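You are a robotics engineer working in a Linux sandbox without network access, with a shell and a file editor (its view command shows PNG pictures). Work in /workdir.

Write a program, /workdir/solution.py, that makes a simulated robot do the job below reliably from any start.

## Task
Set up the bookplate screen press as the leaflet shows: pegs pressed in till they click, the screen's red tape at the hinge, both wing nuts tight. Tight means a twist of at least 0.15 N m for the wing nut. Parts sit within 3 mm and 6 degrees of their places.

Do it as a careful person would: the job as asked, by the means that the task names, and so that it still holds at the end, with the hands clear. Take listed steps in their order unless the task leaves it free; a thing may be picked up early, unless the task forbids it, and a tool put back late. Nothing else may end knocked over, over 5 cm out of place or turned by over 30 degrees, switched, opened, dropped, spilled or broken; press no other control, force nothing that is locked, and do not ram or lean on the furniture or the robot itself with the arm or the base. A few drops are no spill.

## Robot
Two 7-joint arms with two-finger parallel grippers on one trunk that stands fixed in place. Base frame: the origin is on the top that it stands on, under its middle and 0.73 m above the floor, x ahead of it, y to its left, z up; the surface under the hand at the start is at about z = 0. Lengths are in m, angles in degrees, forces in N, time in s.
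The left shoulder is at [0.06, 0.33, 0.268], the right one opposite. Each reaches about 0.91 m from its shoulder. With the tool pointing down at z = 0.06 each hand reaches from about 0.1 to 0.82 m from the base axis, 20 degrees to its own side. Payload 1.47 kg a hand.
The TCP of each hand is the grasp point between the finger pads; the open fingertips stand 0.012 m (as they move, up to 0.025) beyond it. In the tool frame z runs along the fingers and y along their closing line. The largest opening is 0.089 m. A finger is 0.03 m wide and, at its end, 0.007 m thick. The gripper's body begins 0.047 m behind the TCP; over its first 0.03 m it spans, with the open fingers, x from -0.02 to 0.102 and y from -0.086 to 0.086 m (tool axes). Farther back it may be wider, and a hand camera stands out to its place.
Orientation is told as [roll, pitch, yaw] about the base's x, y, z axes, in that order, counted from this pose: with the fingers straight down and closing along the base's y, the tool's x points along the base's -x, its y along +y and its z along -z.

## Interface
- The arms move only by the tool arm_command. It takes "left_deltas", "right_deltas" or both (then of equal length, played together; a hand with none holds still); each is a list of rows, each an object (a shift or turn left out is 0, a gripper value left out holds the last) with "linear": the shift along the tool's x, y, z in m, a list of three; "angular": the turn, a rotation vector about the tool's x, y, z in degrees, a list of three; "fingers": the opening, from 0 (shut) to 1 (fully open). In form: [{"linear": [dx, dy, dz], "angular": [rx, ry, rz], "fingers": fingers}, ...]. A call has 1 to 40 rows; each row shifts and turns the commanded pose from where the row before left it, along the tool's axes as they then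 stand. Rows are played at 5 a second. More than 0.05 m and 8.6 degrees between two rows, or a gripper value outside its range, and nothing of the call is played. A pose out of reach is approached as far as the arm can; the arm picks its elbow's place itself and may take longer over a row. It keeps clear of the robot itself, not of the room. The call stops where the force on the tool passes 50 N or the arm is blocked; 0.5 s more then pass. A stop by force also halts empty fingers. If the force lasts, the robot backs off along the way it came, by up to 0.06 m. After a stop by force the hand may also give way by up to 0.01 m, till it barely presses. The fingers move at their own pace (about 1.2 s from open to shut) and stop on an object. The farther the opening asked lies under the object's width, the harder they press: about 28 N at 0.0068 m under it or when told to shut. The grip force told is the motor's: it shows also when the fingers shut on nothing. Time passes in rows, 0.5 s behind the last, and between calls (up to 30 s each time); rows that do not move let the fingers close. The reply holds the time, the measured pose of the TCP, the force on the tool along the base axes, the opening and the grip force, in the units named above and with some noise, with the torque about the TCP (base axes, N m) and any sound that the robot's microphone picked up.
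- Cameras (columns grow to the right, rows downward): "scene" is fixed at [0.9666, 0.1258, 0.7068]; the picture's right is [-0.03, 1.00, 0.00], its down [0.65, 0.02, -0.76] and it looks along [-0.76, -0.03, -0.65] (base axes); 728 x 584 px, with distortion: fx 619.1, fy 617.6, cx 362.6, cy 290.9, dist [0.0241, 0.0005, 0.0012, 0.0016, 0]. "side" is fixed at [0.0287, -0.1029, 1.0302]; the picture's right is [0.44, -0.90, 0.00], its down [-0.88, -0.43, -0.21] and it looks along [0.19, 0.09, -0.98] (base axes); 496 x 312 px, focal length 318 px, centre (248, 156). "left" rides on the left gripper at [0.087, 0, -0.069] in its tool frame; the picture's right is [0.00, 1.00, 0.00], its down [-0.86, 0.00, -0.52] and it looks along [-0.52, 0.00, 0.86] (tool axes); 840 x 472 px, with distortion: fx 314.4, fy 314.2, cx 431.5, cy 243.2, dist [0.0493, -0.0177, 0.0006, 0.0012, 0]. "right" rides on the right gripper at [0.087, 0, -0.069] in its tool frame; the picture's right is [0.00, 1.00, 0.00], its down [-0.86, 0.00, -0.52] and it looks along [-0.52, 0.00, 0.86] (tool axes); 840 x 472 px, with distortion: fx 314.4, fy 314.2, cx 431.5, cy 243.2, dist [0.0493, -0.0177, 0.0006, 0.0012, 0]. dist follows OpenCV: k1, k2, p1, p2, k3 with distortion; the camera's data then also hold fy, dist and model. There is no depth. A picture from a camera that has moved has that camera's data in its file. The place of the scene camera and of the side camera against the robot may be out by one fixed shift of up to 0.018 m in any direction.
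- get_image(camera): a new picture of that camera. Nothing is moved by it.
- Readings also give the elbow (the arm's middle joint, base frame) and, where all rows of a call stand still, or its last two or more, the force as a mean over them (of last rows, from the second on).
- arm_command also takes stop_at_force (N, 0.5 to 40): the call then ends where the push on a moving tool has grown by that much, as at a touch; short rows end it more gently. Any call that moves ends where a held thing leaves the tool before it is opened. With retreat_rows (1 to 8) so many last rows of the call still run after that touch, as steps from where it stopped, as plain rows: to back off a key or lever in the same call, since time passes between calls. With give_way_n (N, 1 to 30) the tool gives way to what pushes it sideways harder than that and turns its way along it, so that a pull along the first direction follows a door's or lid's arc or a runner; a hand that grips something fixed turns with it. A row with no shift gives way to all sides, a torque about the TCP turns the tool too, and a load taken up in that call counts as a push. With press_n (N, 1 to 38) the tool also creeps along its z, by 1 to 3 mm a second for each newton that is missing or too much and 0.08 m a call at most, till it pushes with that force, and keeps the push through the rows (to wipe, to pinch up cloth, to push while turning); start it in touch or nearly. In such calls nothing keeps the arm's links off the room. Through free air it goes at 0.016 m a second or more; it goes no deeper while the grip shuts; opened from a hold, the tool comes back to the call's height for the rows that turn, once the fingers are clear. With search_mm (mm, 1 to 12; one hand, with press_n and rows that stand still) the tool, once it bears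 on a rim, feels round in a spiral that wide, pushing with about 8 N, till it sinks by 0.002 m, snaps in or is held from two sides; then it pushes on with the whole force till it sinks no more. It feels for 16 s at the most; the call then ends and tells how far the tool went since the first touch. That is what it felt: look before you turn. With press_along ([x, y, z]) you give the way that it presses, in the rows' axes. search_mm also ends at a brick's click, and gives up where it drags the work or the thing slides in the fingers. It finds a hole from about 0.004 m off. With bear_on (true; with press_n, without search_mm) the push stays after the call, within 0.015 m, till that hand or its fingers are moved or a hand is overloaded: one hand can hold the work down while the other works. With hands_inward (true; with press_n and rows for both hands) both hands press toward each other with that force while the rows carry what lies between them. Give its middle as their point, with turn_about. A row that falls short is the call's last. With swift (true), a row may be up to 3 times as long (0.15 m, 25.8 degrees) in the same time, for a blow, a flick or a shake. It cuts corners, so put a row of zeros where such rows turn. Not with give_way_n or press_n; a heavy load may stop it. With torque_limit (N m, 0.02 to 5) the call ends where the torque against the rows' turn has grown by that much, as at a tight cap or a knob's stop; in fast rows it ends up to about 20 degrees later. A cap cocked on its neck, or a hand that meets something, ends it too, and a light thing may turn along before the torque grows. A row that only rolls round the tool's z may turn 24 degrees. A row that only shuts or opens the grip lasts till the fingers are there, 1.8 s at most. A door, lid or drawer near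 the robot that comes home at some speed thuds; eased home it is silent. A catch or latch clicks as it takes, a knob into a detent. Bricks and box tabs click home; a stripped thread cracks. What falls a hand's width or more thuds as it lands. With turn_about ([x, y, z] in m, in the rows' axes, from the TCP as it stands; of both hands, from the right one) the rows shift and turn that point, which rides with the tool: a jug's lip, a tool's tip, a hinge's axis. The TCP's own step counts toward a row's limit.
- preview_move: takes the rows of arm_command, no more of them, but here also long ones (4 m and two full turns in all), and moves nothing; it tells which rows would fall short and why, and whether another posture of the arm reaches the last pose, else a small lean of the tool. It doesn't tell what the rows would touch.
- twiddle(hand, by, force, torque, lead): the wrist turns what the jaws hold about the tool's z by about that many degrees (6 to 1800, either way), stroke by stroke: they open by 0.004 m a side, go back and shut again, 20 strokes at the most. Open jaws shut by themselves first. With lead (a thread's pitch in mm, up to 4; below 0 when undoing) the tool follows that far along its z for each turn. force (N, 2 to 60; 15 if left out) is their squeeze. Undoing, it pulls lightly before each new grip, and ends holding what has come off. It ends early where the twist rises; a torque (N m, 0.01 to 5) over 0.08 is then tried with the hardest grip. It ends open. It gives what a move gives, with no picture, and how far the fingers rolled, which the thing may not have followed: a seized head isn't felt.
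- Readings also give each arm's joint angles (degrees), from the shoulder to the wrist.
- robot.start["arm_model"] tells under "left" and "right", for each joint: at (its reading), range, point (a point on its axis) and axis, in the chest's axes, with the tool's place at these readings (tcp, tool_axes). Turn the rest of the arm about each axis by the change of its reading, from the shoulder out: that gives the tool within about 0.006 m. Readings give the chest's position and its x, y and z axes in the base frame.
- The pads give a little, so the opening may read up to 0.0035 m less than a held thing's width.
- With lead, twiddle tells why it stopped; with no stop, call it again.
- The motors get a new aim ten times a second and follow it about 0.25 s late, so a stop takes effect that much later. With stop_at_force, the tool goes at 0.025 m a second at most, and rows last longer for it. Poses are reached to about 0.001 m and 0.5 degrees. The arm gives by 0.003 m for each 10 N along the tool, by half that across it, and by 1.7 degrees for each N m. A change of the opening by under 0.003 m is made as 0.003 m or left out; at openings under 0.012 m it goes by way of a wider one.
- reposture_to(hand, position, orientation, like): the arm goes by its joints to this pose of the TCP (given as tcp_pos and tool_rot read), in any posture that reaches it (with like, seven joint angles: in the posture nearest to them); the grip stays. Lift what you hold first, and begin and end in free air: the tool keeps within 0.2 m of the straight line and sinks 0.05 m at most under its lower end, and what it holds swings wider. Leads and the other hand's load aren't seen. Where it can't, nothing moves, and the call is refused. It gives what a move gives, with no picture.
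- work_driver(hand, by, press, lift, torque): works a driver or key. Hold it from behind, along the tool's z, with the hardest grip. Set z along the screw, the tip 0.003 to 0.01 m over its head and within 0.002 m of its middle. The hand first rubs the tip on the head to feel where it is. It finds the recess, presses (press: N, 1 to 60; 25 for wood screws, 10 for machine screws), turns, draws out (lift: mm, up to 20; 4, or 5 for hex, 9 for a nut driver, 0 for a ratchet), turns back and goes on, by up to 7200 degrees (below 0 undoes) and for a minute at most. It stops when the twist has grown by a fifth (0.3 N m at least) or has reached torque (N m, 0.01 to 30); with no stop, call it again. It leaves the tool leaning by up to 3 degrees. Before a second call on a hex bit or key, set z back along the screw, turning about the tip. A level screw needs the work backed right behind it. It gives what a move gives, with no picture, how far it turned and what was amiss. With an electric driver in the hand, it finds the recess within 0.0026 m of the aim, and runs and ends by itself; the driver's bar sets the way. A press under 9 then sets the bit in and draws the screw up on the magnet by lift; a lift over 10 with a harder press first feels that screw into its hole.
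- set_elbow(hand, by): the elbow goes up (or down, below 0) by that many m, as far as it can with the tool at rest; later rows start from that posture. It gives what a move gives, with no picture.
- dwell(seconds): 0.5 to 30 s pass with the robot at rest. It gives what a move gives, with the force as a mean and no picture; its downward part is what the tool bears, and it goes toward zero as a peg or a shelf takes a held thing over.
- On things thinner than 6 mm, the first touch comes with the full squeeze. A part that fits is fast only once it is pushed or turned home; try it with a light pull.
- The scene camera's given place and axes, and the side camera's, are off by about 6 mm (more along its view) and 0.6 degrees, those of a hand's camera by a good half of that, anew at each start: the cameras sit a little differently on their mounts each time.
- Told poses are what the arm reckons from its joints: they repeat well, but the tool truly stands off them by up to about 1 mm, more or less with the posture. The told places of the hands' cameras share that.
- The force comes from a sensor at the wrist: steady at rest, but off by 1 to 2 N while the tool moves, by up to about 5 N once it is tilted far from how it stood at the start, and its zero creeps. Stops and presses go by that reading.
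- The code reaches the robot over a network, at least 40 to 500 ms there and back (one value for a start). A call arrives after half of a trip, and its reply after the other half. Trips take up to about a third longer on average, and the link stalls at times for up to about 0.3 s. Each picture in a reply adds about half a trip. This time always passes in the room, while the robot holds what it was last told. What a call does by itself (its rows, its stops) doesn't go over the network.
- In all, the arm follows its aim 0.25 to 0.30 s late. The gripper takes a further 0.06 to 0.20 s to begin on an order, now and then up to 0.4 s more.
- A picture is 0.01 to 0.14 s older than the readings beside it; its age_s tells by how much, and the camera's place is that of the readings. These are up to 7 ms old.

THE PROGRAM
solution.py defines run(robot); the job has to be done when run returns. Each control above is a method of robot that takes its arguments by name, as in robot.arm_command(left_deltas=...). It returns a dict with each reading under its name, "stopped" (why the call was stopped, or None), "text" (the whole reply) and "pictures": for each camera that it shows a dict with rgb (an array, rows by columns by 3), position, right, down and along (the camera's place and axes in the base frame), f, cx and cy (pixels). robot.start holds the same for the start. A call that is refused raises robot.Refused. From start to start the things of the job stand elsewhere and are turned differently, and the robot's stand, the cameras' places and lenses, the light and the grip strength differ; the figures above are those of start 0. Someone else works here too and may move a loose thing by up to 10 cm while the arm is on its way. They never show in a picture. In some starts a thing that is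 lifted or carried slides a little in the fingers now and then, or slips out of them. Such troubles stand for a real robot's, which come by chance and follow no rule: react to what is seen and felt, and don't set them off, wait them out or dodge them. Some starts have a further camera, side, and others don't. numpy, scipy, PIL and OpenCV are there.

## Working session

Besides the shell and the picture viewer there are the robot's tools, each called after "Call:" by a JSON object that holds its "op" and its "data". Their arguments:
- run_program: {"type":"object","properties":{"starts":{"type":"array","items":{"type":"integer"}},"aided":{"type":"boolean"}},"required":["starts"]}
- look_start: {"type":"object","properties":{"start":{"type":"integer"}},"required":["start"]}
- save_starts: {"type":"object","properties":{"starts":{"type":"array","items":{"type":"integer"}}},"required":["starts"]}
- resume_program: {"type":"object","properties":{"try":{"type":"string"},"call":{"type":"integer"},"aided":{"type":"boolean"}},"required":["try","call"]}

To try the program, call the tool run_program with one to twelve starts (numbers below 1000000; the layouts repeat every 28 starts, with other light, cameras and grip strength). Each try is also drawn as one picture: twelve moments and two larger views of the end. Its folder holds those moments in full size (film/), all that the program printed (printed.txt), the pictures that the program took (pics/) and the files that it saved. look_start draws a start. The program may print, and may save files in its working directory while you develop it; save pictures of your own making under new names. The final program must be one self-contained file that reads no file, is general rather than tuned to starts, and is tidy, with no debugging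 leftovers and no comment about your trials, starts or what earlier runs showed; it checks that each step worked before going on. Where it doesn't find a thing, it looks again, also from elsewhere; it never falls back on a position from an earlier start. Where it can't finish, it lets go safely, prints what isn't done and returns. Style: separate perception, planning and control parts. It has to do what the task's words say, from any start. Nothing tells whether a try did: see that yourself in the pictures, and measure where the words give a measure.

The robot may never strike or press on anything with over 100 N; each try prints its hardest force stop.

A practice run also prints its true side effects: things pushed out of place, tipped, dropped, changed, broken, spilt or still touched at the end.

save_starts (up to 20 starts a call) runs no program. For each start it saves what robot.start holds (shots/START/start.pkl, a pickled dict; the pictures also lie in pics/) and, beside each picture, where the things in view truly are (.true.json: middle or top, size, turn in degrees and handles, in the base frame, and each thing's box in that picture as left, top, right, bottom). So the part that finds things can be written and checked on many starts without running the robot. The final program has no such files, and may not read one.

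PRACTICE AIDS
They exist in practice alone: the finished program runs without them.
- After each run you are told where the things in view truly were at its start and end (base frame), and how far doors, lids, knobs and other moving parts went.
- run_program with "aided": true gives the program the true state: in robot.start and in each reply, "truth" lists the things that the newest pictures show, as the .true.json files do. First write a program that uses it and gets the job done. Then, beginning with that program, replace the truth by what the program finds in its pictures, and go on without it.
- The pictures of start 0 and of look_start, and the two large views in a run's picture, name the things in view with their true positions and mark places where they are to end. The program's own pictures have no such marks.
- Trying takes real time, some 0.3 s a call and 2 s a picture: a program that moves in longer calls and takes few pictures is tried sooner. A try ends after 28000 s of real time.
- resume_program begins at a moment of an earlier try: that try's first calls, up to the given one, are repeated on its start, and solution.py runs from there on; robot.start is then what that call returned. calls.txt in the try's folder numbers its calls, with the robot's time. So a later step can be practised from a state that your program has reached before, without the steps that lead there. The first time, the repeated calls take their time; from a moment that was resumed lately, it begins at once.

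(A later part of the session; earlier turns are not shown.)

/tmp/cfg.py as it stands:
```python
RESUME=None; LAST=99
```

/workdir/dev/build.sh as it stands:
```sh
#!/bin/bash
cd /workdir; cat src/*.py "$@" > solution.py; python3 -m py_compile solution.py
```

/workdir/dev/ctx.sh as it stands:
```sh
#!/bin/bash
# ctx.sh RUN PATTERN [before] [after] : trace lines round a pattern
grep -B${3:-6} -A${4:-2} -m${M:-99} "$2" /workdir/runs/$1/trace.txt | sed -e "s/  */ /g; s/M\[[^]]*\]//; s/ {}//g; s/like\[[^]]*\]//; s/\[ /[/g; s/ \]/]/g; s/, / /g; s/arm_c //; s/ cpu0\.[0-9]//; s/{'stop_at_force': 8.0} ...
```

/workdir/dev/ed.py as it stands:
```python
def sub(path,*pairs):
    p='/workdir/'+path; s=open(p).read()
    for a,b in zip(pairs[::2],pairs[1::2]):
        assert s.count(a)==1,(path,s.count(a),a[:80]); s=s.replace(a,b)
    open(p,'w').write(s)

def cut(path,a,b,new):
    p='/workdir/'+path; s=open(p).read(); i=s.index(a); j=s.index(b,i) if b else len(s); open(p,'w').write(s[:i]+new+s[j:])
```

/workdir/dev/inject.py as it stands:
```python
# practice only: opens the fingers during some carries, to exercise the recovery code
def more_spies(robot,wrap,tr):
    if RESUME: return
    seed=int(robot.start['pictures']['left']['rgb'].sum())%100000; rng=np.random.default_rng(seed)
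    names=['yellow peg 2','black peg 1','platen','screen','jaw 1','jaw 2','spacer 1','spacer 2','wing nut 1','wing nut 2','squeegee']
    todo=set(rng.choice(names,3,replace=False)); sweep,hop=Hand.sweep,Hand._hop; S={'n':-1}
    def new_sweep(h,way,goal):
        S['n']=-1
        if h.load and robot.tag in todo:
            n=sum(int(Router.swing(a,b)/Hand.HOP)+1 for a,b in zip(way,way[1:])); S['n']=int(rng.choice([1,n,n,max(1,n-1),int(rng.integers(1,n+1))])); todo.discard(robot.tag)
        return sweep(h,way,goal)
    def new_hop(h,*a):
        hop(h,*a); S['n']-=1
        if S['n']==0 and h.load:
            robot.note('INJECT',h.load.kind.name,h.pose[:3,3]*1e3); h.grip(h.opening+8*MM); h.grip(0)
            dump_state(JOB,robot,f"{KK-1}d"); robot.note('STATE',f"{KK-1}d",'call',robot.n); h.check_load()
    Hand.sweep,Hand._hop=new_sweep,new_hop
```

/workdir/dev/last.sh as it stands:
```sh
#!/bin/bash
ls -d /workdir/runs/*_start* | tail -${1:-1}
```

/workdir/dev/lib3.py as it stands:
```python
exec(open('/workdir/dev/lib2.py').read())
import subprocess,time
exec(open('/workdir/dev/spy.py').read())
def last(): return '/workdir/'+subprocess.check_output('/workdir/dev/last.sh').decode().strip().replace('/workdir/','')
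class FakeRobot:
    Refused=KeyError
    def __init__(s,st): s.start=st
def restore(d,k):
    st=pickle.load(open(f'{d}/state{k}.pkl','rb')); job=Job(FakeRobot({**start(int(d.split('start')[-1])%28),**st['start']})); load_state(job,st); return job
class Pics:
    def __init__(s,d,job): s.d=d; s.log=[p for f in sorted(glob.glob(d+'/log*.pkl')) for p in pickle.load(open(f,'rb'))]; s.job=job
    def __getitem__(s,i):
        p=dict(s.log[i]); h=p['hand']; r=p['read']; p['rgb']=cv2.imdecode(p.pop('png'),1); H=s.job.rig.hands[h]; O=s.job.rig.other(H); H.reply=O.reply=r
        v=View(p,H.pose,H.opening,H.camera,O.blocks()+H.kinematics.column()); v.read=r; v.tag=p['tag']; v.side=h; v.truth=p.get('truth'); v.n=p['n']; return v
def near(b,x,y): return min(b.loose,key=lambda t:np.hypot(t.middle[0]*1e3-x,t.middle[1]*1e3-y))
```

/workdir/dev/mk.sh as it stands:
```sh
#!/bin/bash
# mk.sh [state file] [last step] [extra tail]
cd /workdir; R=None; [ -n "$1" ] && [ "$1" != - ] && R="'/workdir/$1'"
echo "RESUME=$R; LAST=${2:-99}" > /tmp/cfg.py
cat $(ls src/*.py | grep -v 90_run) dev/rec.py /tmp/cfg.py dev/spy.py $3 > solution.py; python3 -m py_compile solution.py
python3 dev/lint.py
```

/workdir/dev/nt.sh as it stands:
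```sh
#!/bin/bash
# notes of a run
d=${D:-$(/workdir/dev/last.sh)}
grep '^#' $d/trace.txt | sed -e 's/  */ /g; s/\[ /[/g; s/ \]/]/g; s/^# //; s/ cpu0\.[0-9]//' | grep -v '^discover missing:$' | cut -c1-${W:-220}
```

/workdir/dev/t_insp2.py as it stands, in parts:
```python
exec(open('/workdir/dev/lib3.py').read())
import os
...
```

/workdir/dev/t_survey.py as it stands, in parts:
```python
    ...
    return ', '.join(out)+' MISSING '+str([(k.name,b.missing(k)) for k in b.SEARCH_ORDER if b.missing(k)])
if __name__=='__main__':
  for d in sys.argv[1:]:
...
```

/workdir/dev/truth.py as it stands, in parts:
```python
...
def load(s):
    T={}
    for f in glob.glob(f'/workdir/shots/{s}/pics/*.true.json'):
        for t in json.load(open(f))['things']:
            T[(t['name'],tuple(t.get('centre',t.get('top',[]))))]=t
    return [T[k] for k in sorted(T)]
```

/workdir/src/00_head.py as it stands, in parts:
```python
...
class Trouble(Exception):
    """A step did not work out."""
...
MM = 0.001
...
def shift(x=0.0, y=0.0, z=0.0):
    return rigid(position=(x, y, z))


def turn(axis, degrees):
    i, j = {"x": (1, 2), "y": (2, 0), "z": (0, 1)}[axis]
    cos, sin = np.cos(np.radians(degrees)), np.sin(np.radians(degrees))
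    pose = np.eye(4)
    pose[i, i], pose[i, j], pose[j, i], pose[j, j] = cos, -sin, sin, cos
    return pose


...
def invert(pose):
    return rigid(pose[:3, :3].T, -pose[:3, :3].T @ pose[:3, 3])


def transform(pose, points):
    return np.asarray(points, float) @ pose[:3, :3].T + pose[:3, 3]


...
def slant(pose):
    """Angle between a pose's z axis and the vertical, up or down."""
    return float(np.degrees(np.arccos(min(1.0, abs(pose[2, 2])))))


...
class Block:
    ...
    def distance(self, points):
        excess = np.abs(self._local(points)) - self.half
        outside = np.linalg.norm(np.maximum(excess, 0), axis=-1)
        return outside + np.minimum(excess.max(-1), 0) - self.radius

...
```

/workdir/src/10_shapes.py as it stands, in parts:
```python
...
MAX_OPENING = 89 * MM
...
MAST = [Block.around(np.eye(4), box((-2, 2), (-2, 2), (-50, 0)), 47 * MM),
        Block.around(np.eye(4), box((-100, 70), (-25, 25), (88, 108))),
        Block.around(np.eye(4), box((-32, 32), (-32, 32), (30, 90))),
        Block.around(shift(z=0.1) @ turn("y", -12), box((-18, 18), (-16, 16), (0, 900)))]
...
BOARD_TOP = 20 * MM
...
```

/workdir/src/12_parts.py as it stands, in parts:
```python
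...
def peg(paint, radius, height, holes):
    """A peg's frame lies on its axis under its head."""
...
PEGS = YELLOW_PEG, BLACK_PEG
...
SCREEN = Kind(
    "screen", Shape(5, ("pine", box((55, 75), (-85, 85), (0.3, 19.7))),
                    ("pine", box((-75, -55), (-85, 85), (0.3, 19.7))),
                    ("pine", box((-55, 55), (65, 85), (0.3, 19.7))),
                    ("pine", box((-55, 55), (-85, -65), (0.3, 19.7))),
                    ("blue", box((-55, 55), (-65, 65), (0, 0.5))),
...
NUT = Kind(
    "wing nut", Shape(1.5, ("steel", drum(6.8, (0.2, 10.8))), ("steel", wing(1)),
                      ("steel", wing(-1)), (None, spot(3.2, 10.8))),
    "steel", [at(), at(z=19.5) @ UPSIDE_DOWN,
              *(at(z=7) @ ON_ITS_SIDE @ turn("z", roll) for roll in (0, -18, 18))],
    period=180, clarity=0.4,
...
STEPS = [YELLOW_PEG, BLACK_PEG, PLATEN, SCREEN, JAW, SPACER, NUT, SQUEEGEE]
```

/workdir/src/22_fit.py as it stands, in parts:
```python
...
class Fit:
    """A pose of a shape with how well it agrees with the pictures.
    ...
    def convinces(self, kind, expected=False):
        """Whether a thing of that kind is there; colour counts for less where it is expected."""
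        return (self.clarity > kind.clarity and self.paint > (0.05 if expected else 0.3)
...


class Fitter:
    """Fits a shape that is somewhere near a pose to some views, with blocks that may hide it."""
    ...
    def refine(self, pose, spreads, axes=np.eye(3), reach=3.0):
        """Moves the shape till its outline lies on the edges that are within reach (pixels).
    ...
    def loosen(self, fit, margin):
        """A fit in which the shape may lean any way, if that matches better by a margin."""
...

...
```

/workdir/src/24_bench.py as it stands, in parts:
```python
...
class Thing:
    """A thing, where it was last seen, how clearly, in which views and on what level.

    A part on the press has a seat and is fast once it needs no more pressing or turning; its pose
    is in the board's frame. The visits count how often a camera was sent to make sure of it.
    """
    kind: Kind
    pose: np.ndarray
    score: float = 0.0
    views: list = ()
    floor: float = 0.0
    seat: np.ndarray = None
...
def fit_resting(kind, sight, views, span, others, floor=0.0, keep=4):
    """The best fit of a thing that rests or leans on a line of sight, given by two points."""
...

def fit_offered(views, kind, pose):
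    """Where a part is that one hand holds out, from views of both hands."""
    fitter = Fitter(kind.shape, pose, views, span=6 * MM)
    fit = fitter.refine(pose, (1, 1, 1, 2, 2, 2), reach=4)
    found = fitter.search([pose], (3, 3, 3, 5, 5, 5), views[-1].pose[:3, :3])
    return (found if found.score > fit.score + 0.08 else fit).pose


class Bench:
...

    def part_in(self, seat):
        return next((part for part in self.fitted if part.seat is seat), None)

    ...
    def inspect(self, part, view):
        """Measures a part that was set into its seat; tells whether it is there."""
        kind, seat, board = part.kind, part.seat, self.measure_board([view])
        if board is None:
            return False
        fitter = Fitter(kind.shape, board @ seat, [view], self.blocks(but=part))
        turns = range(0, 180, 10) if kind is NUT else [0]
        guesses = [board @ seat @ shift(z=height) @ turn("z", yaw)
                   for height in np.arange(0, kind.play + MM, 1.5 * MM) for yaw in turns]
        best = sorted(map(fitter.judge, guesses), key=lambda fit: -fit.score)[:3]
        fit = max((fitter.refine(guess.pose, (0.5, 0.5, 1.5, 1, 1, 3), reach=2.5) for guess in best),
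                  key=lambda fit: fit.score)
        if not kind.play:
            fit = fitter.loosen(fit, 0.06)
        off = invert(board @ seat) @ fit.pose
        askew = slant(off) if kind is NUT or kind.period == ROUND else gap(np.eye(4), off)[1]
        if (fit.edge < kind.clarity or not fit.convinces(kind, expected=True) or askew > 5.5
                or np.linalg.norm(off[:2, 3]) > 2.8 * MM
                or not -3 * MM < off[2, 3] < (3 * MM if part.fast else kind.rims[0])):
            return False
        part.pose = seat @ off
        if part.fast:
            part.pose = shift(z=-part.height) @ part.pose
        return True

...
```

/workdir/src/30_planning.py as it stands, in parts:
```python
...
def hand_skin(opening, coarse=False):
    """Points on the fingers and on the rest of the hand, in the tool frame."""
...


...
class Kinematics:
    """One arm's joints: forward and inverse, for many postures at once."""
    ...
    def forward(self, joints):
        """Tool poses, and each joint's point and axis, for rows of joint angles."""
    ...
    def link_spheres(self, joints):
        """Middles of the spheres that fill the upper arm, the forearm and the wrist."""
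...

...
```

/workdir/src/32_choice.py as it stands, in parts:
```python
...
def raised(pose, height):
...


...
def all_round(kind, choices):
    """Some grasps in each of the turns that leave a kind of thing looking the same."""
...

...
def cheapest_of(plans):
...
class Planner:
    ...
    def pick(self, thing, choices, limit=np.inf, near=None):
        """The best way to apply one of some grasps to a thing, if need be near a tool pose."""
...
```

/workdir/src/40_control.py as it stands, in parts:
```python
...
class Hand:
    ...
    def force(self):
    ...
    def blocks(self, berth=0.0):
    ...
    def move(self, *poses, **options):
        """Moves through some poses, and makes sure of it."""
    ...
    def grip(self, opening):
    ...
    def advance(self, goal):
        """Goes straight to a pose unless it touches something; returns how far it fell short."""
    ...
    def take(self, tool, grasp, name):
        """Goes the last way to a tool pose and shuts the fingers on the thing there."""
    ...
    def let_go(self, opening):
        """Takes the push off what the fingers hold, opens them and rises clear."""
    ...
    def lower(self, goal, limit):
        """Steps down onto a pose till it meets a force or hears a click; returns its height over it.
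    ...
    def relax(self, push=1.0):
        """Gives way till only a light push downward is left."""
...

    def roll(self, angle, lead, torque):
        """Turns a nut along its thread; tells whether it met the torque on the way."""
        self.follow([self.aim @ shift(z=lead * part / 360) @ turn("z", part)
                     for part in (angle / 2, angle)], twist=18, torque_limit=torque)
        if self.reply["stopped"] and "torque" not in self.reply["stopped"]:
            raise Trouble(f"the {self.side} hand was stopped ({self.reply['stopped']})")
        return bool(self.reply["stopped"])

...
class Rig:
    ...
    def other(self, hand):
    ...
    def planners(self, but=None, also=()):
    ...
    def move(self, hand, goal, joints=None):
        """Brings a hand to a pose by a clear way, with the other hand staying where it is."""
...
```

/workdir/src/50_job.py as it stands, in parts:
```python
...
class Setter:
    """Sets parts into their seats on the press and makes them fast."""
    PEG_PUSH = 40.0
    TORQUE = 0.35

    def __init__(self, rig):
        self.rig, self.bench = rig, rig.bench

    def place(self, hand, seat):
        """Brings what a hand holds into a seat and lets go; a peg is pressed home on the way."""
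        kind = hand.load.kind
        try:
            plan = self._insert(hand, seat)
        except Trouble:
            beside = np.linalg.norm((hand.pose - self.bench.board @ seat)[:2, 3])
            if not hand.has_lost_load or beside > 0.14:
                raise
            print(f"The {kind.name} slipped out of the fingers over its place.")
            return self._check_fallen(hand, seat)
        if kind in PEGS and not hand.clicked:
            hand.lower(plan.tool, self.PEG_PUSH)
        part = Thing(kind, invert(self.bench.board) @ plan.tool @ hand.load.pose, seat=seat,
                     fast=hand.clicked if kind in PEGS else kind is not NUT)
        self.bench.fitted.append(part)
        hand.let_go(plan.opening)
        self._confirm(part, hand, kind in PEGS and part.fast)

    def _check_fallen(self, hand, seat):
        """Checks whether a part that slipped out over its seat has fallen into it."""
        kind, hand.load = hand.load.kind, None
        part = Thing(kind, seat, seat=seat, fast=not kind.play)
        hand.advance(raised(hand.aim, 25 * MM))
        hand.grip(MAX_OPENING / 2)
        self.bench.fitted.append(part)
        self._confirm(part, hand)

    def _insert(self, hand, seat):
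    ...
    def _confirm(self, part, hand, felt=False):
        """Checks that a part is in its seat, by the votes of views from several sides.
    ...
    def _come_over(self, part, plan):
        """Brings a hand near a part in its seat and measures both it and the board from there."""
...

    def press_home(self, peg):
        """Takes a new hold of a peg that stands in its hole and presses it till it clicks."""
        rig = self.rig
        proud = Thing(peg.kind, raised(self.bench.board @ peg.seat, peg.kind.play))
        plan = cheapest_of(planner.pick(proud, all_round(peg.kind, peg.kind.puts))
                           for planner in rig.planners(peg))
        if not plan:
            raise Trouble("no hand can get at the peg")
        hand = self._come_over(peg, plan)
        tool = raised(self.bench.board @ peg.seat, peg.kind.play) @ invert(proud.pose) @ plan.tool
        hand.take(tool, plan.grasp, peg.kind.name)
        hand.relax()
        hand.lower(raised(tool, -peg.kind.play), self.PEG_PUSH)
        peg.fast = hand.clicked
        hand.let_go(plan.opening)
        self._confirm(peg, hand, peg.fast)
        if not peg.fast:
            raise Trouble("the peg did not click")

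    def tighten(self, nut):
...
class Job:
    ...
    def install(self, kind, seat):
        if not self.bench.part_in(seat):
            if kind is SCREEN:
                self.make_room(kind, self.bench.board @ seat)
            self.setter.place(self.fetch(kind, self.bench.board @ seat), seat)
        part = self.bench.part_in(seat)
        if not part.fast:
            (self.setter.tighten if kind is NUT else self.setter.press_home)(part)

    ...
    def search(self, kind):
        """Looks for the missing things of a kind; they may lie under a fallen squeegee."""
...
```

```bash
cd /workdir && cat > /tmp/e.py <<'E'
import sys; sys.path.insert(0,'/workdir/dev')
from ed import sub
sub('src/50_job.py',
'''    PEG_PUSH = 40.0
''','''    PEG_PUSH, SCREEN_PUSH = 40.0, 3.0
''',
'''        """Brings what a hand holds into a seat and lets go; a peg is pressed home on the way."""''',
'''        """Brings what a hand holds into a seat and leaves it there."""''',
'''        if kind in PEGS and not hand.clicked:
            hand.lower(plan.tool, self.PEG_PUSH)
        part = Thing(kind, invert(self.bench.board) @ plan.tool @ hand.load.pose, seat=seat,
                     fast=hand.clicked if kind in PEGS else kind is not NUT)
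        self.bench.fitted.append(part)
        hand.let_go(plan.opening)
        self._confirm(part, hand, kind in PEGS and part.fast)
''','''        part = self.bench.add_part(kind, seat)
        part.pose = invert(self.bench.board) @ plan.tool @ hand.load.pose
        self._leave(hand, part, plan)

    def _leave(self, hand, part, plan):
        """Lets go of a part and checks it; a peg or the screen is first pushed home."""
        try:
            if part.kind is SCREEN:
                part.fast = hand.slide(self.bench.board[:3, 0], self.SCREEN_PUSH)
            elif part.kind in PEGS:
                if not hand.clicked:
                    hand.lower(plan.tool, self.PEG_PUSH)
                part.fast = hand.clicked
        finally:
            hand.let_go(plan.opening)
        self._confirm(part, hand, part.fast and part.kind in PEGS)
''',
'''        part = Thing(kind, seat, seat=seat, fast=not kind.play)
        hand.advance(raised(hand.aim, 25 * MM))
        hand.grip(MAX_OPENING / 2)
        self.bench.fitted.append(part)
        self._confirm(part, hand)
''','''        hand.advance(raised(hand.aim, 25 * MM))
        hand.grip(MAX_OPENING / 2)
        self._confirm(self.bench.add_part(kind, seat), hand)
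''',
'''    def press_home(self, peg):
        """Takes a new hold of a peg that stands in its hole and presses it till it clicks."""
        rig = self.rig
        proud = Thing(peg.kind, raised(self.bench.board @ peg.seat, peg.kind.play))
        plan = cheapest_of(planner.pick(proud, all_round(peg.kind, peg.kind.puts))
                           for planner in rig.planners(peg))
        if not plan:
            raise Trouble("no hand can get at the peg")
        hand = self._come_over(peg, plan)
        tool = raised(self.bench.board @ peg.seat, peg.kind.play) @ invert(proud.pose) @ plan.tool
        hand.take(tool, plan.grasp, peg.kind.name)
        hand.relax()
        hand.lower(raised(tool, -peg.kind.play), self.PEG_PUSH)
        peg.fast = hand.clicked
        hand.let_go(plan.opening)
        self._confirm(peg, hand, peg.fast)
        if not peg.fast:
            raise Trouble("the peg did not click")
''','''    def push_home(self, part):
        """Takes a new hold of a part that is not quite home in its seat and pushes it there."""
        kind = part.kind
        proud = Thing(kind, raised(self.bench.board @ part.seat, kind.play))
        plan = cheapest_of(planner.pick(proud, all_round(kind, kind.puts))
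                           for planner in self.rig.planners(part))
        if not plan:
            raise Trouble(f"no hand can get at the {kind.name}")
        hand = self._come_over(part, plan)
        tool = self.bench.board @ part.seat @ invert(proud.pose) @ plan.tool
        hand.take(raised(tool, kind.play), plan.grasp, kind.name)
        hand.relax()
        self._leave(hand, part, replace(plan, tool=tool))
        if not part.fast:
            raise Trouble(f"the {kind.name} did not go home")
''',
'self.setter.press_home','self.setter.push_home')
sub('src/24_bench.py',
'''    def part_in(self, seat):''','''    def add_part(self, kind, seat):
        """Notes that a part of a kind has come into a seat; returns it."""
        self.fitted.append(Thing(kind, seat, seat=seat, fast=kind not in (*PEGS, SCREEN, NUT)))
        return self.fitted[-1]

    def part_in(self, seat):''',
'''        if (fit.edge < kind.clarity or not fit.convinces(kind, expected=True) or askew > 5.5
                or np.linalg.norm(off[:2, 3]) > 2.8 * MM
                or not -3 * MM < off[2, 3] < (3 * MM if part.fast else kind.rims[0])):
''','''        highest = kind.rims[0] if kind.play and not part.fast else 3 * MM
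        if (fit.edge < kind.clarity or not fit.convinces(kind, expected=True) or askew > 5.5
                or np.linalg.norm(off[:2, 3]) > 2.8 * MM or not -3 * MM < off[2, 3] < highest):
''',
'needs no more pressing or turning','needs no more pushing or turning')
sub('src/40_control.py',
'''    def roll(self, angle, lead, torque):''','''    def slide(self, direction, limit):
        """Slides a held part by small steps till it meets a force; tells whether it did."""
        self.relax()
        for _ in range(14):
            self.move(shift(*0.6 * MM * direction) @ self.aim)
            if -self.force @ direction > limit + 0.8 * max(0, self.force[2]):
                return True
        return False

    def roll(self, angle, lead, torque):''')
E
python3 /tmp/e.py; grep -n "press_home" dev/*.py src/*.py | cut -c1-120; grep "STATE 6 \|STATE 6d" runs/042_start2{50,55,57,48}/trace.txt; dev/mk.sh runs/042_start257/state6.pkl 7
```

```text
runs/042_start250/trace.txt:# STATE 6 call 373
runs/042_start250/trace.txt:# STATE 6d call 390
runs/042_start255/trace.txt:# STATE 6 call 483
runs/042_start255/trace.txt:# STATE 6d call 503
runs/042_start257/trace.txt:# STATE 6 call 353
runs/042_start248/trace.txt:# STATE 6 call 490
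undefined self in top
undefined points in top
undefined enters in top
undefined leaves in top
no attribute part.tolist 2033
```

```bash
cd /workdir && dev/mk.sh - 7 dev/inject.py >/dev/null
```

```text
(no output)
```

Call:
{"op": "run_program", "data": {"starts": [250,255,252,258], "aided": true}}

```text
start 250: the program ran to its end; ended at 716 s after 553 calls; force stops 0; side effects: none; picture: runs/043_start250/film.png
truly, at the start (base frame, m): teal platen middle [0.372, 0.57, 0.006], turned 128.0 degrees; bookplate screen middle [0.409, 0.343, 0.01], turned -92.0 degrees; red clamp jaw middle [0.146, 0.236, 0.005], turned -63.0 degrees; white spacer middle [0.149, -0.129, 0.005], turned 50.0 degrees; red clamp jaw middle [0.146, 0.122, 0.005], turned -179.0 degrees; white spacer middle [0.502, -0.213, 0.005], turned 20.0 degrees; small squeegee middle [0.424, -0.125, 0.026], turned -86.0 degrees; yellow register peg middle [0.31, -0.034, 0.016], turned -91.0 degrees; yellow register peg middle [0.309, -0.078, 0.016], turned -91.0 degrees; yellow register peg middle [0.429, -0.244, 0.007], turned -11.0 degrees; black rest peg middle [0.264, -0.055, 0.016], turned -91.0 degrees; black rest peg middle [0.263, -0.099, 0.016], turned -91.0 degrees; wing nut middle [0.444, -0.041, 0.007], turned 71.0 degrees; wing nut middle [0.59, -0.161, 0.007], turned -9.0 degrees; peg rack middle [0.301, -0.102, 0.011], turned -91.0 degrees; hinge bar middle [0.427, 0.13, 0.034], turned to -0.0 degrees (shut 0.0, open 70.0)
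truly, at the end (base frame, m): teal platen middle [0.335, 0.13, 0.026], turned 90.0 degrees; bookplate screen middle [0.336, 0.129, 0.045], turned -90.0 degrees; red clamp jaw middle [0.146, 0.236, 0.005], turned -63.0 degrees; white spacer middle [0.149, -0.129, 0.005], turned 50.0 degrees; red clamp jaw middle [0.146, 0.122, 0.005], turned -179.0 degrees; white spacer middle [0.502, -0.213, 0.005], turned 20.0 degrees; small squeegee middle [0.424, -0.125, 0.026], turned -86.0 degrees; black rest peg middle [0.27, 0.198, 0.023], turned -84.0 degrees; wing nut middle [0.444, -0.041, 0.007], turned 71.0 degrees; wing nut middle [0.59, -0.161, 0.007], turned -9.0 degrees; jaw rest middle [0.257, 0.35, 0.013], turned -90.0 degrees
truly, parts that move: hinge bar turns from 0 (shut) to 70 (open) degrees: -0 at the start, -0 to -0 on the way, -0 at the end
yellow peg 2: the yellow peg slipped out of the fingers
The black peg slipped out of the fingers over its place.
black peg 1: the black peg is not in its place
real 709s cpu 55s

start 255: the program ran to its end; ended at 699 s after 525 calls; force stops 0; side effects: none; picture: runs/043_start255/film.png
truly, at the start (base frame, m): teal platen middle [0.223, 0.561, 0.006], turned -179.0 degrees; bookplate screen middle [0.376, 0.47, 0.01], turned -81.0 degrees; red clamp jaw middle [0.1, 0.154, 0.005], turned 88.0 degrees; white spacer middle [0.429, -0.045, 0.005], turned -2.0 degrees; red clamp jaw middle [0.202, 0.34, 0.02], turned 67.0 degrees; white spacer middle [0.336, -0.186, 0.005], turned -144.0 degrees; small squeegee middle [0.165, -0.145, 0.026], turned -16.0 degrees; yellow register peg middle [0.279, 0.0, 0.016], turned -93.0 degrees; yellow register peg middle [0.277, -0.044, 0.016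], turned -93.0 degrees; yellow register peg middle [0.274, -0.087, 0.016], turned -93.0 degrees; black rest peg middle [0.06, 0.068, 0.008], turned 33.0 degrees; black rest peg middle [0.177, -0.037, 0.008], turned -75.0 degrees; wing nut middle [0.385, 0.008, 0.007], turned -13.0 degrees; wing nut middle [0.417, -0.116, 0.007], turned 112.0 degrees; hinge bar middle [0.377, 0.18, 0.034], turned to -0.0 degrees (shut 0.0, open 70.0); peg rack middle [0.267, -0.067, 0.011], turned -93.0 degrees
truly, at the end (base frame, m): teal platen middle [0.285, 0.18, 0.026], turned 90.0 degrees; bookplate screen middle [0.285, 0.18, 0.044], turned -90.0 degrees; red clamp jaw middle [0.1, 0.154, 0.005], turned 88.0 degrees; white spacer middle [0.429, -0.045, 0.005], turned -2.0 degrees; red clamp jaw middle [0.202, 0.34, 0.02], turned 67.0 degrees; white spacer middle [0.336, -0.186, 0.005], turned -144.0 degrees; small squeegee middle [0.165, -0.145, 0.026], turned -16.0 degrees; yellow register peg middle [0.322, 0.205, 0.022], turned 84.0 degrees; yellow register peg middle [0.285, 0.234, 0.022], turned 11.0 degrees; yellow register peg middle [0.322, 0.155, 0.022], turned -92.0 degrees; black rest peg middle [0.22, 0.112, 0.022], turned 146.0 degrees; black rest peg middle [0.22, 0.248, 0.022], turned -86.0 degrees; wing nut middle [0.385, 0.008, 0.007], turned -13.0 degrees; wing nut middle [0.417, -0.116, 0.007], turned 112.0 degrees; jaw rest middle [0.227, 0.384, 0.013], turned -98.0 degrees; screen press board middle [0.306, 0.17, 0.02], turned -90.0 degrees
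truly, parts that move: hinge bar turns from 0 (shut) to 70 (open) degrees: -0 at the start, -0 to -0 on the way, -0 at the end
The platen slipped out of the fingers over its place.
The screen slipped out of the fingers over its place.
screen: the screen is not in its place
real 674s cpu 50s

start 252: the program ran to its end; ended at 793 s after 638 calls; force stops 0; side effects: none; picture: runs/043_start252/film.png
truly, at the start (base frame, m): teal platen middle [0.218, 0.487, 0.006], turned -98.0 degrees; bookplate screen middle [0.411, 0.359, 0.01], turned -90.0 degrees; red clamp jaw middle [0.102, 0.18, 0.005], turned -146.0 degrees; white spacer middle [0.499, -0.184, 0.005], turned -28.0 degrees; red clamp jaw middle [0.19, 0.162, 0.005], turned -69.0 degrees; white spacer middle [0.194, 0.081, 0.005], turned 175.0 degrees; small squeegee middle [0.384, -0.07, 0.026], turned -94.0 degrees; yellow register peg middle [0.302, -0.05, 0.016], turned -95.0 degrees; yellow register peg middle [0.298, -0.093, 0.016], turned -95.0 degrees; yellow register peg middle [0.172, -0.217, 0.007], turned -94.0 degrees; black rest peg middle [0.254, -0.067, 0.016], turned -95.0 degrees; black rest peg middle [0.136, -0.044, 0.008], turned 10.0 degrees; wing nut middle [0.483, -0.033, 0.01], turned -74.0 degrees; wing nut middle [0.405, -0.156, 0.007], turned -163.0 degrees; hinge bar middle [0.427, 0.13, 0.034], turned to -0.0 degrees (shut 0.0, open 70.0); screen press board middle [0.356, 0.12, 0.02], turned -90.0 degrees
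truly, at the end (base frame, m): teal platen middle [0.335, 0.129, 0.026], turned 90.0 degrees; bookplate screen middle [0.336, 0.131, 0.045], turned -90.0 degrees; red clamp jaw middle [0.102, 0.18, 0.005], turned -146.0 degrees; white spacer middle [0.499, -0.184, 0.005], turned -28.0 degrees; red clamp jaw middle [0.19, 0.162, 0.005], turned -69.0 degrees; white spacer middle [0.194, 0.081, 0.005], turned 175.0 degrees; small squeegee middle [0.384, -0.07, 0.026], turned -94.0 degrees; black rest peg middle [0.27, 0.062, 0.022], turned 112.0 degrees; wing nut middle [0.483, -0.033, 0.01], turned -74.0 degrees; wing nut middle [0.405, -0.156, 0.007], turned -163.0 degrees; jaw rest middle [0.257, 0.35, 0.013], turned -90.0 degrees
truly, parts that move: hinge bar turns from 0 (shut) to 70 (open) degrees: -0 at the start, -0 to -0 on the way, -0 at the end
The yellow peg slipped out of the fingers over its place.
yellow peg 2: the fingers did not close on the yellow peg
yellow peg 2: the fingers did not close on the yellow peg
yellow peg 2: the yellow peg is not in its place
real 765s cpu 51s

start 258: the program ran to its end; ended at 828 s after 556 calls; force stops 0; side effects: none; picture: runs/043_start258/film.png
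truly, at the start (base frame, m): teal platen middle [0.088, 0.19, 0.006], turned -83.0 degrees; bookplate screen middle [0.418, 0.102, 0.01], turned -99.0 degrees; red clamp jaw middle [0.161, -0.001, 0.005], turned 147.0 degrees; white spacer middle [0.259, -0.578, 0.005], turned -134.0 degrees; red clamp jaw middle [0.276, 0.119, 0.008], turned -66.0 degrees; white spacer middle [0.15, -0.133, 0.005], turned -167.0 degrees; small squeegee middle [0.422, -0.477, 0.026], turned 141.0 degrees; yellow register peg middle [0.28, -0.338, 0.016], turned -85.0 degrees; yellow register peg middle [0.399, -0.378, 0.007], turned -52.0 degrees; yellow register peg middle [0.287, -0.425, 0.016], turned -85.0 degrees; black rest peg middle [0.236, -0.363, 0.016], turned -85.0 degrees; black rest peg middle [0.239, -0.407, 0.016], turned -85.0 degrees; wing nut middle [0.449, -0.367, 0.007], turned -1.0 degrees; wing nut middle [0.53, -0.432, 0.007], turned -1.0 degrees; hinge bar middle [0.427, -0.17, 0.034], turned to -0.0 degrees (shut 0.0, open 70.0); screen press board middle [0.356, -0.18, 0.02], turned -90.0 degrees
truly, at the end (base frame, m): teal platen middle [0.335, -0.17, 0.026], turned -90.0 degrees; bookplate screen middle [0.336, -0.17, 0.045], turned -90.0 degrees; red clamp jaw middle [0.161, -0.001, 0.005], turned 147.0 degrees; white spacer middle [0.259, -0.578, 0.005], turned -134.0 degrees; red clamp jaw middle [0.276, 0.119, 0.008], turned -66.0 degrees; white spacer middle [0.15, -0.133, 0.005], turned -167.0 degrees; small squeegee middle [0.422, -0.477, 0.026], turned 141.0 degrees; yellow register peg middle [0.372, -0.145, 0.022], turned 51.0 degrees; yellow register peg middle [0.335, -0.116, 0.022], turned -166.0 degrees; yellow register peg middle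 [0.372, -0.195, 0.022], turned -58.0 degrees; black rest peg middle [0.27, -0.238, 0.022], turned -116.0 degrees; black rest peg middle [0.27, -0.102, 0.022], turned -42.0 degrees; wing nut middle [0.449, -0.367, 0.007], turned -1.0 degrees; wing nut middle [0.53, -0.432, 0.007], turned -1.0 degrees; peg rack middle [0.277, -0.406, 0.011], turned -85.0 degrees; screen press board middle [0.356, -0.18, 0.02], turned -90.0 degrees
truly, parts that move: hinge bar turns from 0 (shut) to 70 (open) degrees: -0 at the start, -0 to -0 on the way, -0 at the end
yellow peg 2: the yellow peg slipped out of the fingers
The black peg slipped out of the fingers over its place.
black peg 1: the black peg is not in its place
The platen slipped out of the fingers over its place.
platen: the platen is not in its place
real 800s cpu 58s
```

```bash
cd /workdir && for s in 250 255 252 258; do echo == $s; sed -n '/STEP 7/,$p' runs/043_start$s/trace.txt | tac | sed '/# lower/q' | tac | sed '/w2[6-9]\.\|w3/q' | sed -e "s/  */ /g; s/M\[[^]]*\]//; s/ {}//g; s/ q\[.*//; s/r\[[^]]*\]//; s/^[0-9]* [0-9.]* arm_c//; s/ w.*//" | tr '\n' ';' ; echo; done;  D=runs/043_start252 W=130 dev/nt.sh | sed -n '/INJECT/,/not in its place/p' | grep -v "^route\|^measure_b" | head -20; sed -n '/INJECT/,/not in its place/p' runs/043_start252/trace.txt | grep -B2 "did not close" | sed -e "s/  */ /g; s/M\[[^]]*\]//; s/ q\[.*//"
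```

```text
== 250
# lower limit5.0 above0.8 off[ 0.5 -0.2] F[-0.1 -0.5 6.3] click0 cpu0.0; l 1 p[334.4 204.6 64.3]  F[0.3, 0.0, 1.4] ; l 1 p[334.7 204.8 64.2]  F[-1.4, -1.0, 1.9] ; l 1 p[335.4 204.3 64.4]  F[0.2, 0.9, -0.5] ; l 1 p[335.7 204.6 64.4]  F[-2.0, -0.7, 0.4] ; l 1 p[335.7 204.7 64.4]  F[-4.2, 0.3, 2.5] ; l 1 p[335.8 204.8 64.4]  F[-6.3, -1.6, 2.3] ; l 1 p[335.7 204.4 64.8]  F[-2.2, 1.1, -0.1] ; l 1 p[336.5 204.4 64.5]  F[0.2, 0.1, 0.2] ;
== 255
# lower limit5.0 above0.3 off[ 0.1 -0.3] F[-1.4 -2.6 10. ] click0 cpu0.0; r 1 p[284.9 254.9 63.7]  F[0.2, -0.5, 0.8] ; r 1 p[285. 254.7 63.7]  F[-0.4, 0.6, 0.1] ; r 1 p[285.2 254.7 63.7]  F[-0.6, 1.2, 0.0] ; r 1 p[286.1 254.8 63.8]  F[-1.6, 0.0, 0.7] ; r 1 p[286.2 254.8 63.9]  F[-3.0, -0.5, 0.9] ; r 1 p[286.2 254.8 63.9]  F[-3.0, -0.4, 0.9] ; r 1 p[286.2 254.8 63.9]  F[-4.6, -0.8, 1.4] ; r 1 p[286.2 254.8 63.9]  F[-3.0, -0.4, 0.9] ; r 1 p[286.2 254.6 64.2]  F[-0.9, 2.0, -1.5] ; r 1 p[286.2 254.7 63.9]  F[-0.9, 0.5, -0.4] ; r 1 p[286.5 255.2 64. ]  F[0.4, -0.5, 0.0] ;
== 252
# lower limit5.0 above0.6 off[0.3 0.3] F[0.6 0.9 5.9] click0 cpu0.0; l 1 p[333.6 205.6 63.5]  F[-0.2, -0.5, 0.0] ; l 1 p[333.8 205.5 63.5]  F[-1.0, -0.4, -0.5] ; l 1 p[335. 205.5 63.5]  F[-0.9, -0.4, -0.7] ; l 1 p[335. 205.5 63.5]  F[-0.7, -0.6, -0.4] ; l 1 p[335.2 205.4 63.4]  F[-2.6, -0.5, 0.7] ; l 1 p[335.2 205.7 63.5]  F[-5.6, -2.2, 1.9] ; l 1 p[335.2 205.5 63.4]  F[-6.0, -1.1, 1.6] ; l 1 p[335.2 205.7 63.4]  F[-9.9, -2.3, 3.8] ; l 1 p[335.2 205.6 63.5]  F[-4.5, -1.4, 0.9] ; l 1 p[335.2 205.7 64. ]  F[-1.0, -0.3, -1.3] ; l 1 p[335.2 205.6 64.1]  F[-0.8, -0.3, 0.1] ;
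== 258
# lower limit5.0 above-0.8 off[0.3 0.3] F[ 1.5 -0.1 5.2] click0 cpu0.0; r 1 p[334.8 -95.2 63.6]  F[-0.1, -0.7, 0.0] ; r 1 p[335.6 -95.6 63.5]  F[-1.9, -0.2, 2.9] ; r 1 p[336. -95.6 63.5]  F[-2.9, 0.5, 2.8] ; r 1 p[336. -95.8 63.5]  F[-4.3, -0.9, 1.8] ; r 1 p[336. -95.7 63.6]  F[-5.6, -1.3, 3.0] ; r 1 p[336.1 -95.6 63.5]  F[-7.1, -0.4, 3.3] ; r 1 p[336.1 -95.6 63.6]  F[-3.2, -0.2, -0.4] ; r 1 p[336.5 -95.4 64.8]  F[-0.3, 0.3, 0.2] ;
INJECT yellow peg [371.6 104.8 70.]
STATE 1d call 133
PRINT The yellow peg slipped out of the fingers over its place.
inspect yellow peg True [0.5 1.4 0.3][-0.6 0.4 -0.2] TRUE d[0.1 5.3 -5.] y10.0 t90
inspect yellow peg True [-0.5 0.3 -1.3][-0. 0. -0.1] TRUE d[-0.9 4.2 -6.6] y10.0 t90
inspect yellow peg True [-0.2 0.8 -0.7][-0.6 -0.1 0.2] TRUE d[-0.4 4. -6.] y10.0 t90
PRINT yellow peg 2: the fingers did not close on the yellow peg
inspect yellow peg True [-0.3 0.1 -0.4][-0. -0.2 0.1] TRUE d[-1.4 3.9 -5.7] y11.0 t90
PRINT yellow peg 2: the fingers did not close on the yellow peg
inspect yellow peg True [-0.2 0.4 -2.4][-0.4 -0.3 -0.1] TRUE d[3.6 4.2 -7.7] y6.0 t90
lower limit40.0 above3.0 off[-1. -0.4] F[0.3 -0.5 40.1] click0
inspect yellow peg False [-0.2 0.4 -2.4][-0.4 -0.3 -0.1] TRUE d[4.7 5.3 -7.7] y3.0 t90
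inspect yellow peg False [-0.2 0.4 -2.4][-0.4 -0.3 -0.1] TRUE d[4.8 5.3 -7.7] y3.0 t90
PRINT yellow peg 2: the yellow peg is not in its place
154 209.9 arm_c r 1 {} p[370.6 105.3 58.9] r[0.2, -15.1, -0.1] F[-0.8, 1.3, 2.6]  w0.0/20.1
155 211.3 arm_c r 1 {} p[371.2 104. 57.3] r[0.0, -14.9, -0.1] F[0.1, 0.3, 0.0]  w28.0/0.0
# PRINT yellow peg 2: the fingers did not close on the yellow peg
--
163 221.8 arm_c r 1 {} p[370.8 104.3 58.4] r[0.1, -14.9, -0.1] F[-0.6, 0.5, 2.6]  w0.0/22.5
164 223.2 arm_c r 1 {} p[370.9 103.5 57.2] r[0.1, -14.9, -0.1] F[-0.1, 0.1, -0.1]  w28.0/0.0
# PRINT yellow peg 2: the fingers did not close on the yellow peg
```

```bash
cd /workdir && cat > /tmp/e.py <<'E'
import sys; sys.path.insert(0,'/workdir/dev')
from ed import sub
sub('src/40_control.py',' > limit + 0.8 * max(0, self.force[2]):',' > limit:')
sub('src/50_job.py','40.0, 3.0','40.0, 4.0')
E
python3 /tmp/e.py; dev/build.sh; cat > dev/t_lying.py <<'E'
exec(open('/workdir/dev/lib3.py').read())
import re
L={}; _c=Fit.convinces
def conv(f,k,expected=False): L['f']=f; return _c(f,k,expected)
Fit.convinces=conv
R={0:[],1:[]}
for d in sys.argv[1:]:
    job=restore(d,0); P=Pics(d,job); b=job.bench; n=0
    for l in open(d+'/trace.txt'):
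        if m:=re.search(r'PIC . #(\d+)',l): i=int(m[1])
        if m:=re.match(r'# STEP (\d+)',l): k=int(m[1])
        if (m:=re.match(r'# inspect \w+ peg True .* t(\d+)',l)) and (n:=n+1)<12:
            job=restore(d,k-1); P.job=job; b=job.bench; K,seat=[(K,s) for K in STEPS for s in K.seats][k-1]
            part=b.add_part(K,seat); v=P[i]; ok=b.inspect(part,v); f=L['f']; t=time.time()
            g=fit_resting(replace(K,rests=K.rests[1:2]),(v.eye,transform(f.pose,K.shape.middle)),[v],9*MM,b.blocks(but=part),BOARD_TOP)
            R[int(int(m[1])>45)].append((round(float(g.score-f.score),2),int(ok)))
for k,v in R.items(): print('lying' if k else 'upright',len(v),'accepted',sum(x[1] for x in v),sorted(x[0] for x in v))
E
export OMP_NUM_THREADS=1; python3 dev/t_lying.py runs/039_start2{36,37,38,40} runs/043_* runs/042_start2{38,48,49,51,53,54}
```

```text
upright 69 accepted 69 [-0.34, -0.34, -0.34, -0.32, -0.3, -0.3, -0.29, -0.29, -0.29, -0.29, -0.28, -0.28, -0.28, -0.28, -0.27, -0.27, -0.27, -0.26, -0.26, -0.26, -0.26, -0.26, -0.26, -0.26, -0.26, -0.25, -0.25, -0.25, -0.25, -0.24, -0.24, -0.24, -0.24, -0.23, -0.23, -0.23, -0.23, -0.23, -0.22, -0.22, -0.22, -0.22, -0.2, -0.2, -0.2, -0.19, -0.19, -0.18, -0.18, -0.17, -0.17, -0.17, -0.16, -0.16, -0.15, -0.15, -0.15, -0.15, -0.13, -0.13, -0.12, -0.11, -0.11, -0.11, -0.1, -0.09, -0.09, -0.09, -0.01]
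lying 25 accepted 25 [-0.04, -0.03, 0.02, 0.05, 0.07, 0.1, 0.11, 0.15, 0.15, 0.16, 0.16, 0.17, 0.17, 0.17, 0.18, 0.18, 0.18, 0.19, 0.25, 0.29, 0.3, 0.33, 0.33, 0.34, 0.37]
```

```bash
cd /workdir && cat > /tmp/e.py <<'E'
import sys; sys.path.insert(0,'/workdir/dev')
from ed import sub
sub('src/24_bench.py',
'''def fit_offered(views, kind, pose):''','''def fit_seated(kind, seat, view, others):
    """The best fit of a part in a seat, at any height that its play allows."""
    fitter = Fitter(kind.shape, seat, [view], others)
    guesses = [seat @ shift(z=height) @ turn("z", yaw)
               for height in np.arange(0, kind.play + MM, 1.5 * MM)
               for yaw in (range(0, 180, 10) if kind is NUT else [0])]
    best = sorted(map(fitter.judge, guesses), key=lambda fit: -fit.score)[:3]
    fit = max((fitter.refine(fit.pose, (0.5, 0.5, 1.5, 1, 1, 3), reach=2.5) for fit in best),
              key=lambda fit: fit.score)
    return fit if kind.play else fitter.loosen(fit, 0.06)


def fit_offered(views, kind, pose):''',
'''        fitter = Fitter(kind.shape, board @ seat, [view], self.blocks(but=part))
        turns = range(0, 180, 10) if kind is NUT else [0]
        guesses = [board @ seat @ shift(z=height) @ turn("z", yaw)
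                   for height in np.arange(0, kind.play + MM, 1.5 * MM) for yaw in turns]
        best = sorted(map(fitter.judge, guesses), key=lambda fit: -fit.score)[:3]
        fit = max((fitter.refine(guess.pose, (0.5, 0.5, 1.5, 1, 1, 3), reach=2.5) for guess in best),
                  key=lambda fit: fit.score)
        if not kind.play:
            fit = fitter.loosen(fit, 0.06)
''','''        others = self.blocks(but=part)
        fit = fit_seated(kind, board @ seat, view, others)
        if kind in PEGS and not part.fast:      # its head looks much the same on its side
            sight = view.eye, transform(fit.pose, kind.shape.middle)
            lying = replace(kind, rests=[rest for rest in kind.rests if 45 < slant(rest) < 135])
            if fit_resting(lying, sight, [view], 9 * MM, others, BOARD_TOP).score > fit.score:
                return False
''')
E
python3 /tmp/e.py; dev/build.sh; export OMP_NUM_THREADS=1; python3 dev/t_lying.py runs/039_start2{36,38,40} runs/043_start252 | cut -c1-40; python3 dev/lint.py -l | grep long; for s in 236 256; do echo == $s; M=2 W=330 dev/ctx.sh 042_start$s "did not reach" 5 0 | grep -v "dwell\|measure_board" | sed "s/{'head.*//; s/hand out of reach approached as far as the arm can//; s/F\[[^]]*\]//" | cut -c1-190; done
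```

```text
upright 14 accepted 14 [-0.29, -0.27, -0
lying 25 accepted 2 [-0.8, -0.26, -0.25,
long 352 101 spreads:  how far it may lie off a guess at such a
long 762 101 return cv2.polylines(np.zeros(self.view.rgb.shape[
long 817 101 moved = self.view.project([transform(pose, self.sh
long 957 101 pose = contrast([board @ at(x) @ turn("z", yaw) fo
long 1311 101 mask = (np.uint8(mask) & np.uint8(view.free) & vie
long 1323 101 """The unexplained patches of about the right size
long 1337 101 place, misfit = place + nearer * (view.eye - place
long 1342 101 """The level on which a thing lies that is seen fr
long 2019 103 """Whether the fingers have stopped on the thing o
long 2146 101 """Steps down onto a pose till it meets a force or
long 2646 101 plan = rig.handiest([planner.screw(bench.board @ n
== 236
# LAYDOWN
# route 4 [15. 15.] [73. 39. -0. 97. -60. 53. 122.]
703 1094.9 repos r 0 p[348.8 -322. 130.7] r[-0.1 -30.1 -156.4]  w16.0/28.2 q[7 -2 1 136 -8 75 -12] 
704 1097.2 repos r 0 p[468.8 -116.6 129.9] r[31.6 5.2 -171.6]  w16.0/28.0 q[37 15 4 117 -33 66 52] 
706 1101.6 r 15 p[373. 204. 130.3] r[2.4 44.4 175.0]  w16.0/27.5 q[68 32 5 98 -58 59 114] {'right ': '5: the arm would meet the other arm; short by 0.013 m and 2.0 degrees)' 'head pan tilt':
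# PRINT spacer 2: the right hand did not reach its goal
708 1105.2 r 7 saf p[373.1 203.6 165.4] r[2.5 44.4 175.1]  w16.0/27.7 q[68 29 6 97 -56 61 110] 
# LAYDOWN
# route 2 [15. 15.] [73. 39. -0. 97. -60. 53. 122.]
710 1107.4 r 8 p[372.5 207.8 140.] r[1.2 44.7 174.2]  w16.0/28.1 q[69 31 5 97 -58 59 114] {'right ': '3: the arm would meet the other arm; short by 0.011 m and 0.0 degrees)' 'head pan tilt':
# PRINT clearing the right hand: the right hand did not reach its goal
== 256
# PRINT yellow peg 2: the yellow peg is not in its place
178 267.0 l 9 saf p[362.6 -201.1 171.7] r[0.1 -5.1 -148.9]  w44.9/0.1 q[58 30 0 85 6 65 87]
# route 6 [15. -7.6] [123. -3. 0. 140. -24. 59. -41.]
179 269.6 repos l 0 p[184.3 -92. 196.5] r[-16.8 -3.8 129.4]  w44.9/0.1 q[70 5 10 116 -14 72 35]
181 273.5 l 16 p[135.3 44.5 205.6] r[-24.0 -33.3 58.7]  w44.9/0.1 q[86 -20 14 144 -31 78 -17] {'left ': "the arm would meet the robot's body; short by 0.005 m and 3.0 degrees)"}
# PRINT yellow peg 2: the left hand did not reach its goal
--
563 764.3 l 4 p[138.4 -184.1 57.4] r[-4.5 38.0 9.7]  w24.2/28.2 q[63 28 6 114 47 53 -135]
564 765.3 l 1 p[156.3 -179.2 80.3] r[-4.5 38.0 9.7]  w24.2/27.9 q[62 26 5 113 45 56 -134]
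# route 4 [15. 10.1] [60. 39. -0. 82. -16. 53. 70.]
565 766.5 repos l 0 p[155.3 -178.9 220.4] r[-4.4 38.3 9.6]  w24.2/27.9 q[59 13 5 107 39 71 -121]
567 767.6 l 16 p[166.8 -180.6 217.] r[1.2 35.9 18.8]  w24.2/28.1 q[60 14 5 106 37 71 -113] {'left ': '2: the arm would meet the other arm; short by 0.004 m and 3.0 degrees)'}
# PRINT jaw 2: the left hand did not reach its goal
```

```bash
cd /workdir && cat > dev/t_berth.py <<'E'
exec(open('/workdir/dev/lib3.py').read())
import re
np.set_printoptions(precision=0,suppress=True,linewidth=200)
job=restore('/workdir/runs/042_start236',0); H=job.rig.hands
bad=[];good=[]
for f in sorted(sum((glob.glob(f'/workdir/runs/{a}_*/trace.txt') for a in ('033','035','038','039','042')),[])):
    Q={}
    for l in open(f):
        m=re.match(r'\d+\s+\S+\s+(\w+)\s+([lr]) .* w(\S+)/.*q\[(.*?)\]',l)
        if not m: continue
        Q[m[2]]=q=np.array(m[4].replace(',',' ').split(),float)
        if len(Q)<2: continue
        e=(f.split('/')[-2],m[2],q,Q['r' if m[2]=='l' else 'l'],float(m[3])*MM)
        if 'meet the other' in l:
            if not bad or bad[-1][0]!=e[0] or np.abs(bad[-1][2]-q).max()>4: bad.append(e)
        elif 'out of reach' not in l and m[1]=='repos': good.append(e)
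def cl(e):
    h=H['left' if e[1]=='l' else 'right']; o=job.rig.other(h); T=h.kinematics.forward(e[2])[0][0]; S=h.kinematics.link_spheres(e[2])[0]
    B=o.kinematics.blocks(e[3],o.kinematics.forward(e[3])[0][0],0.05,Kinematics.BERTH); pts=transform(T,np.vstack(hand_skin(round(e[4],3),True)))
    D=np.array([b.distance(S)-Kinematics.LINK_RADIUS for b in B]); E=np.array([b.distance(pts).min() for b in B]); i,j=np.unravel_index(D.argmin(),D.shape)
    M=min(b.distance(S).min()-Kinematics.LINK_RADIUS for b in MAST); N=min(b.distance(pts).min() for b in MAST)
    return np.array([D.min()*1e3,i,j,E.min()*1e3,E.argmin(),M*1e3,N*1e3])
if __name__=='__main__':
    print('link(cl,block,sphere) hand(cl,block) mast(link,hand)')
    for e in bad: print(e[0][4:],e[1],cl(e))
    G=np.array([cl(e) for e in good if e[2][0]>45]); print(len(good),len(G))
    for c in (0,3,5,6): print(c,np.sort(G[:,c])[[0,1,2,5,10,20,40,80]])
E
export OMP_NUM_THREADS=1; python3 dev/t_berth.py
```

```text
link(cl,block,sphere) hand(cl,block) mast(link,hand)
start223 l [ 34.   1.  20.  27.   1. 112.  21.]
start223 l [ 24.   1.  20.  15.   1. 143.  50.]
start226 l [25.  6. 20. 21.  1. 75. 36.]
start226 l [  8.   1.  20.  13.   1. 123.  45.]
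start226 l [36.  1. 20.  8.  1. 95. 29.]
start241 r [ 33.   1.  19.  38.   1. 116. 294.]
start241 l [45.  6. 19. 18.  1. 70. 37.]
start241 l [40.  1. 20. 16.  1. 74. 49.]
start245 l [ 30.   1.  20.  24.   1. 121.  54.]
start245 l [ 20.   1.  20.  13.   1. 155.  68.]
start245 l [45.  1. 20. 25.  1. 92. 22.]
start245 l [40.  6. 18. 15.  1. 93. 27.]
start246 r [ 71.   1.  20.  17.   1. 187. 184.]
start236 r [ 56.   1.  17.  77.   1. 155. 243.]
start251 l [ 36.   1.  20.  28.   1. 115.  25.]
start252 r [ 23.   6.  20.  25.   5.  93. 122.]
start256 l [ 81.   1.  20.   8.   6. 194. 181.]
14364 4686
0 [ 6. 10. 12. 13. 16. 21. 26. 30.]
3 [ 3.  5.  6.  7.  9. 12. 15. 20.]
5 [17. 18. 20. 30. 40. 48. 57. 67.]
6 [-7. 15. 16. 19. 20. 23. 30. 36.]
```

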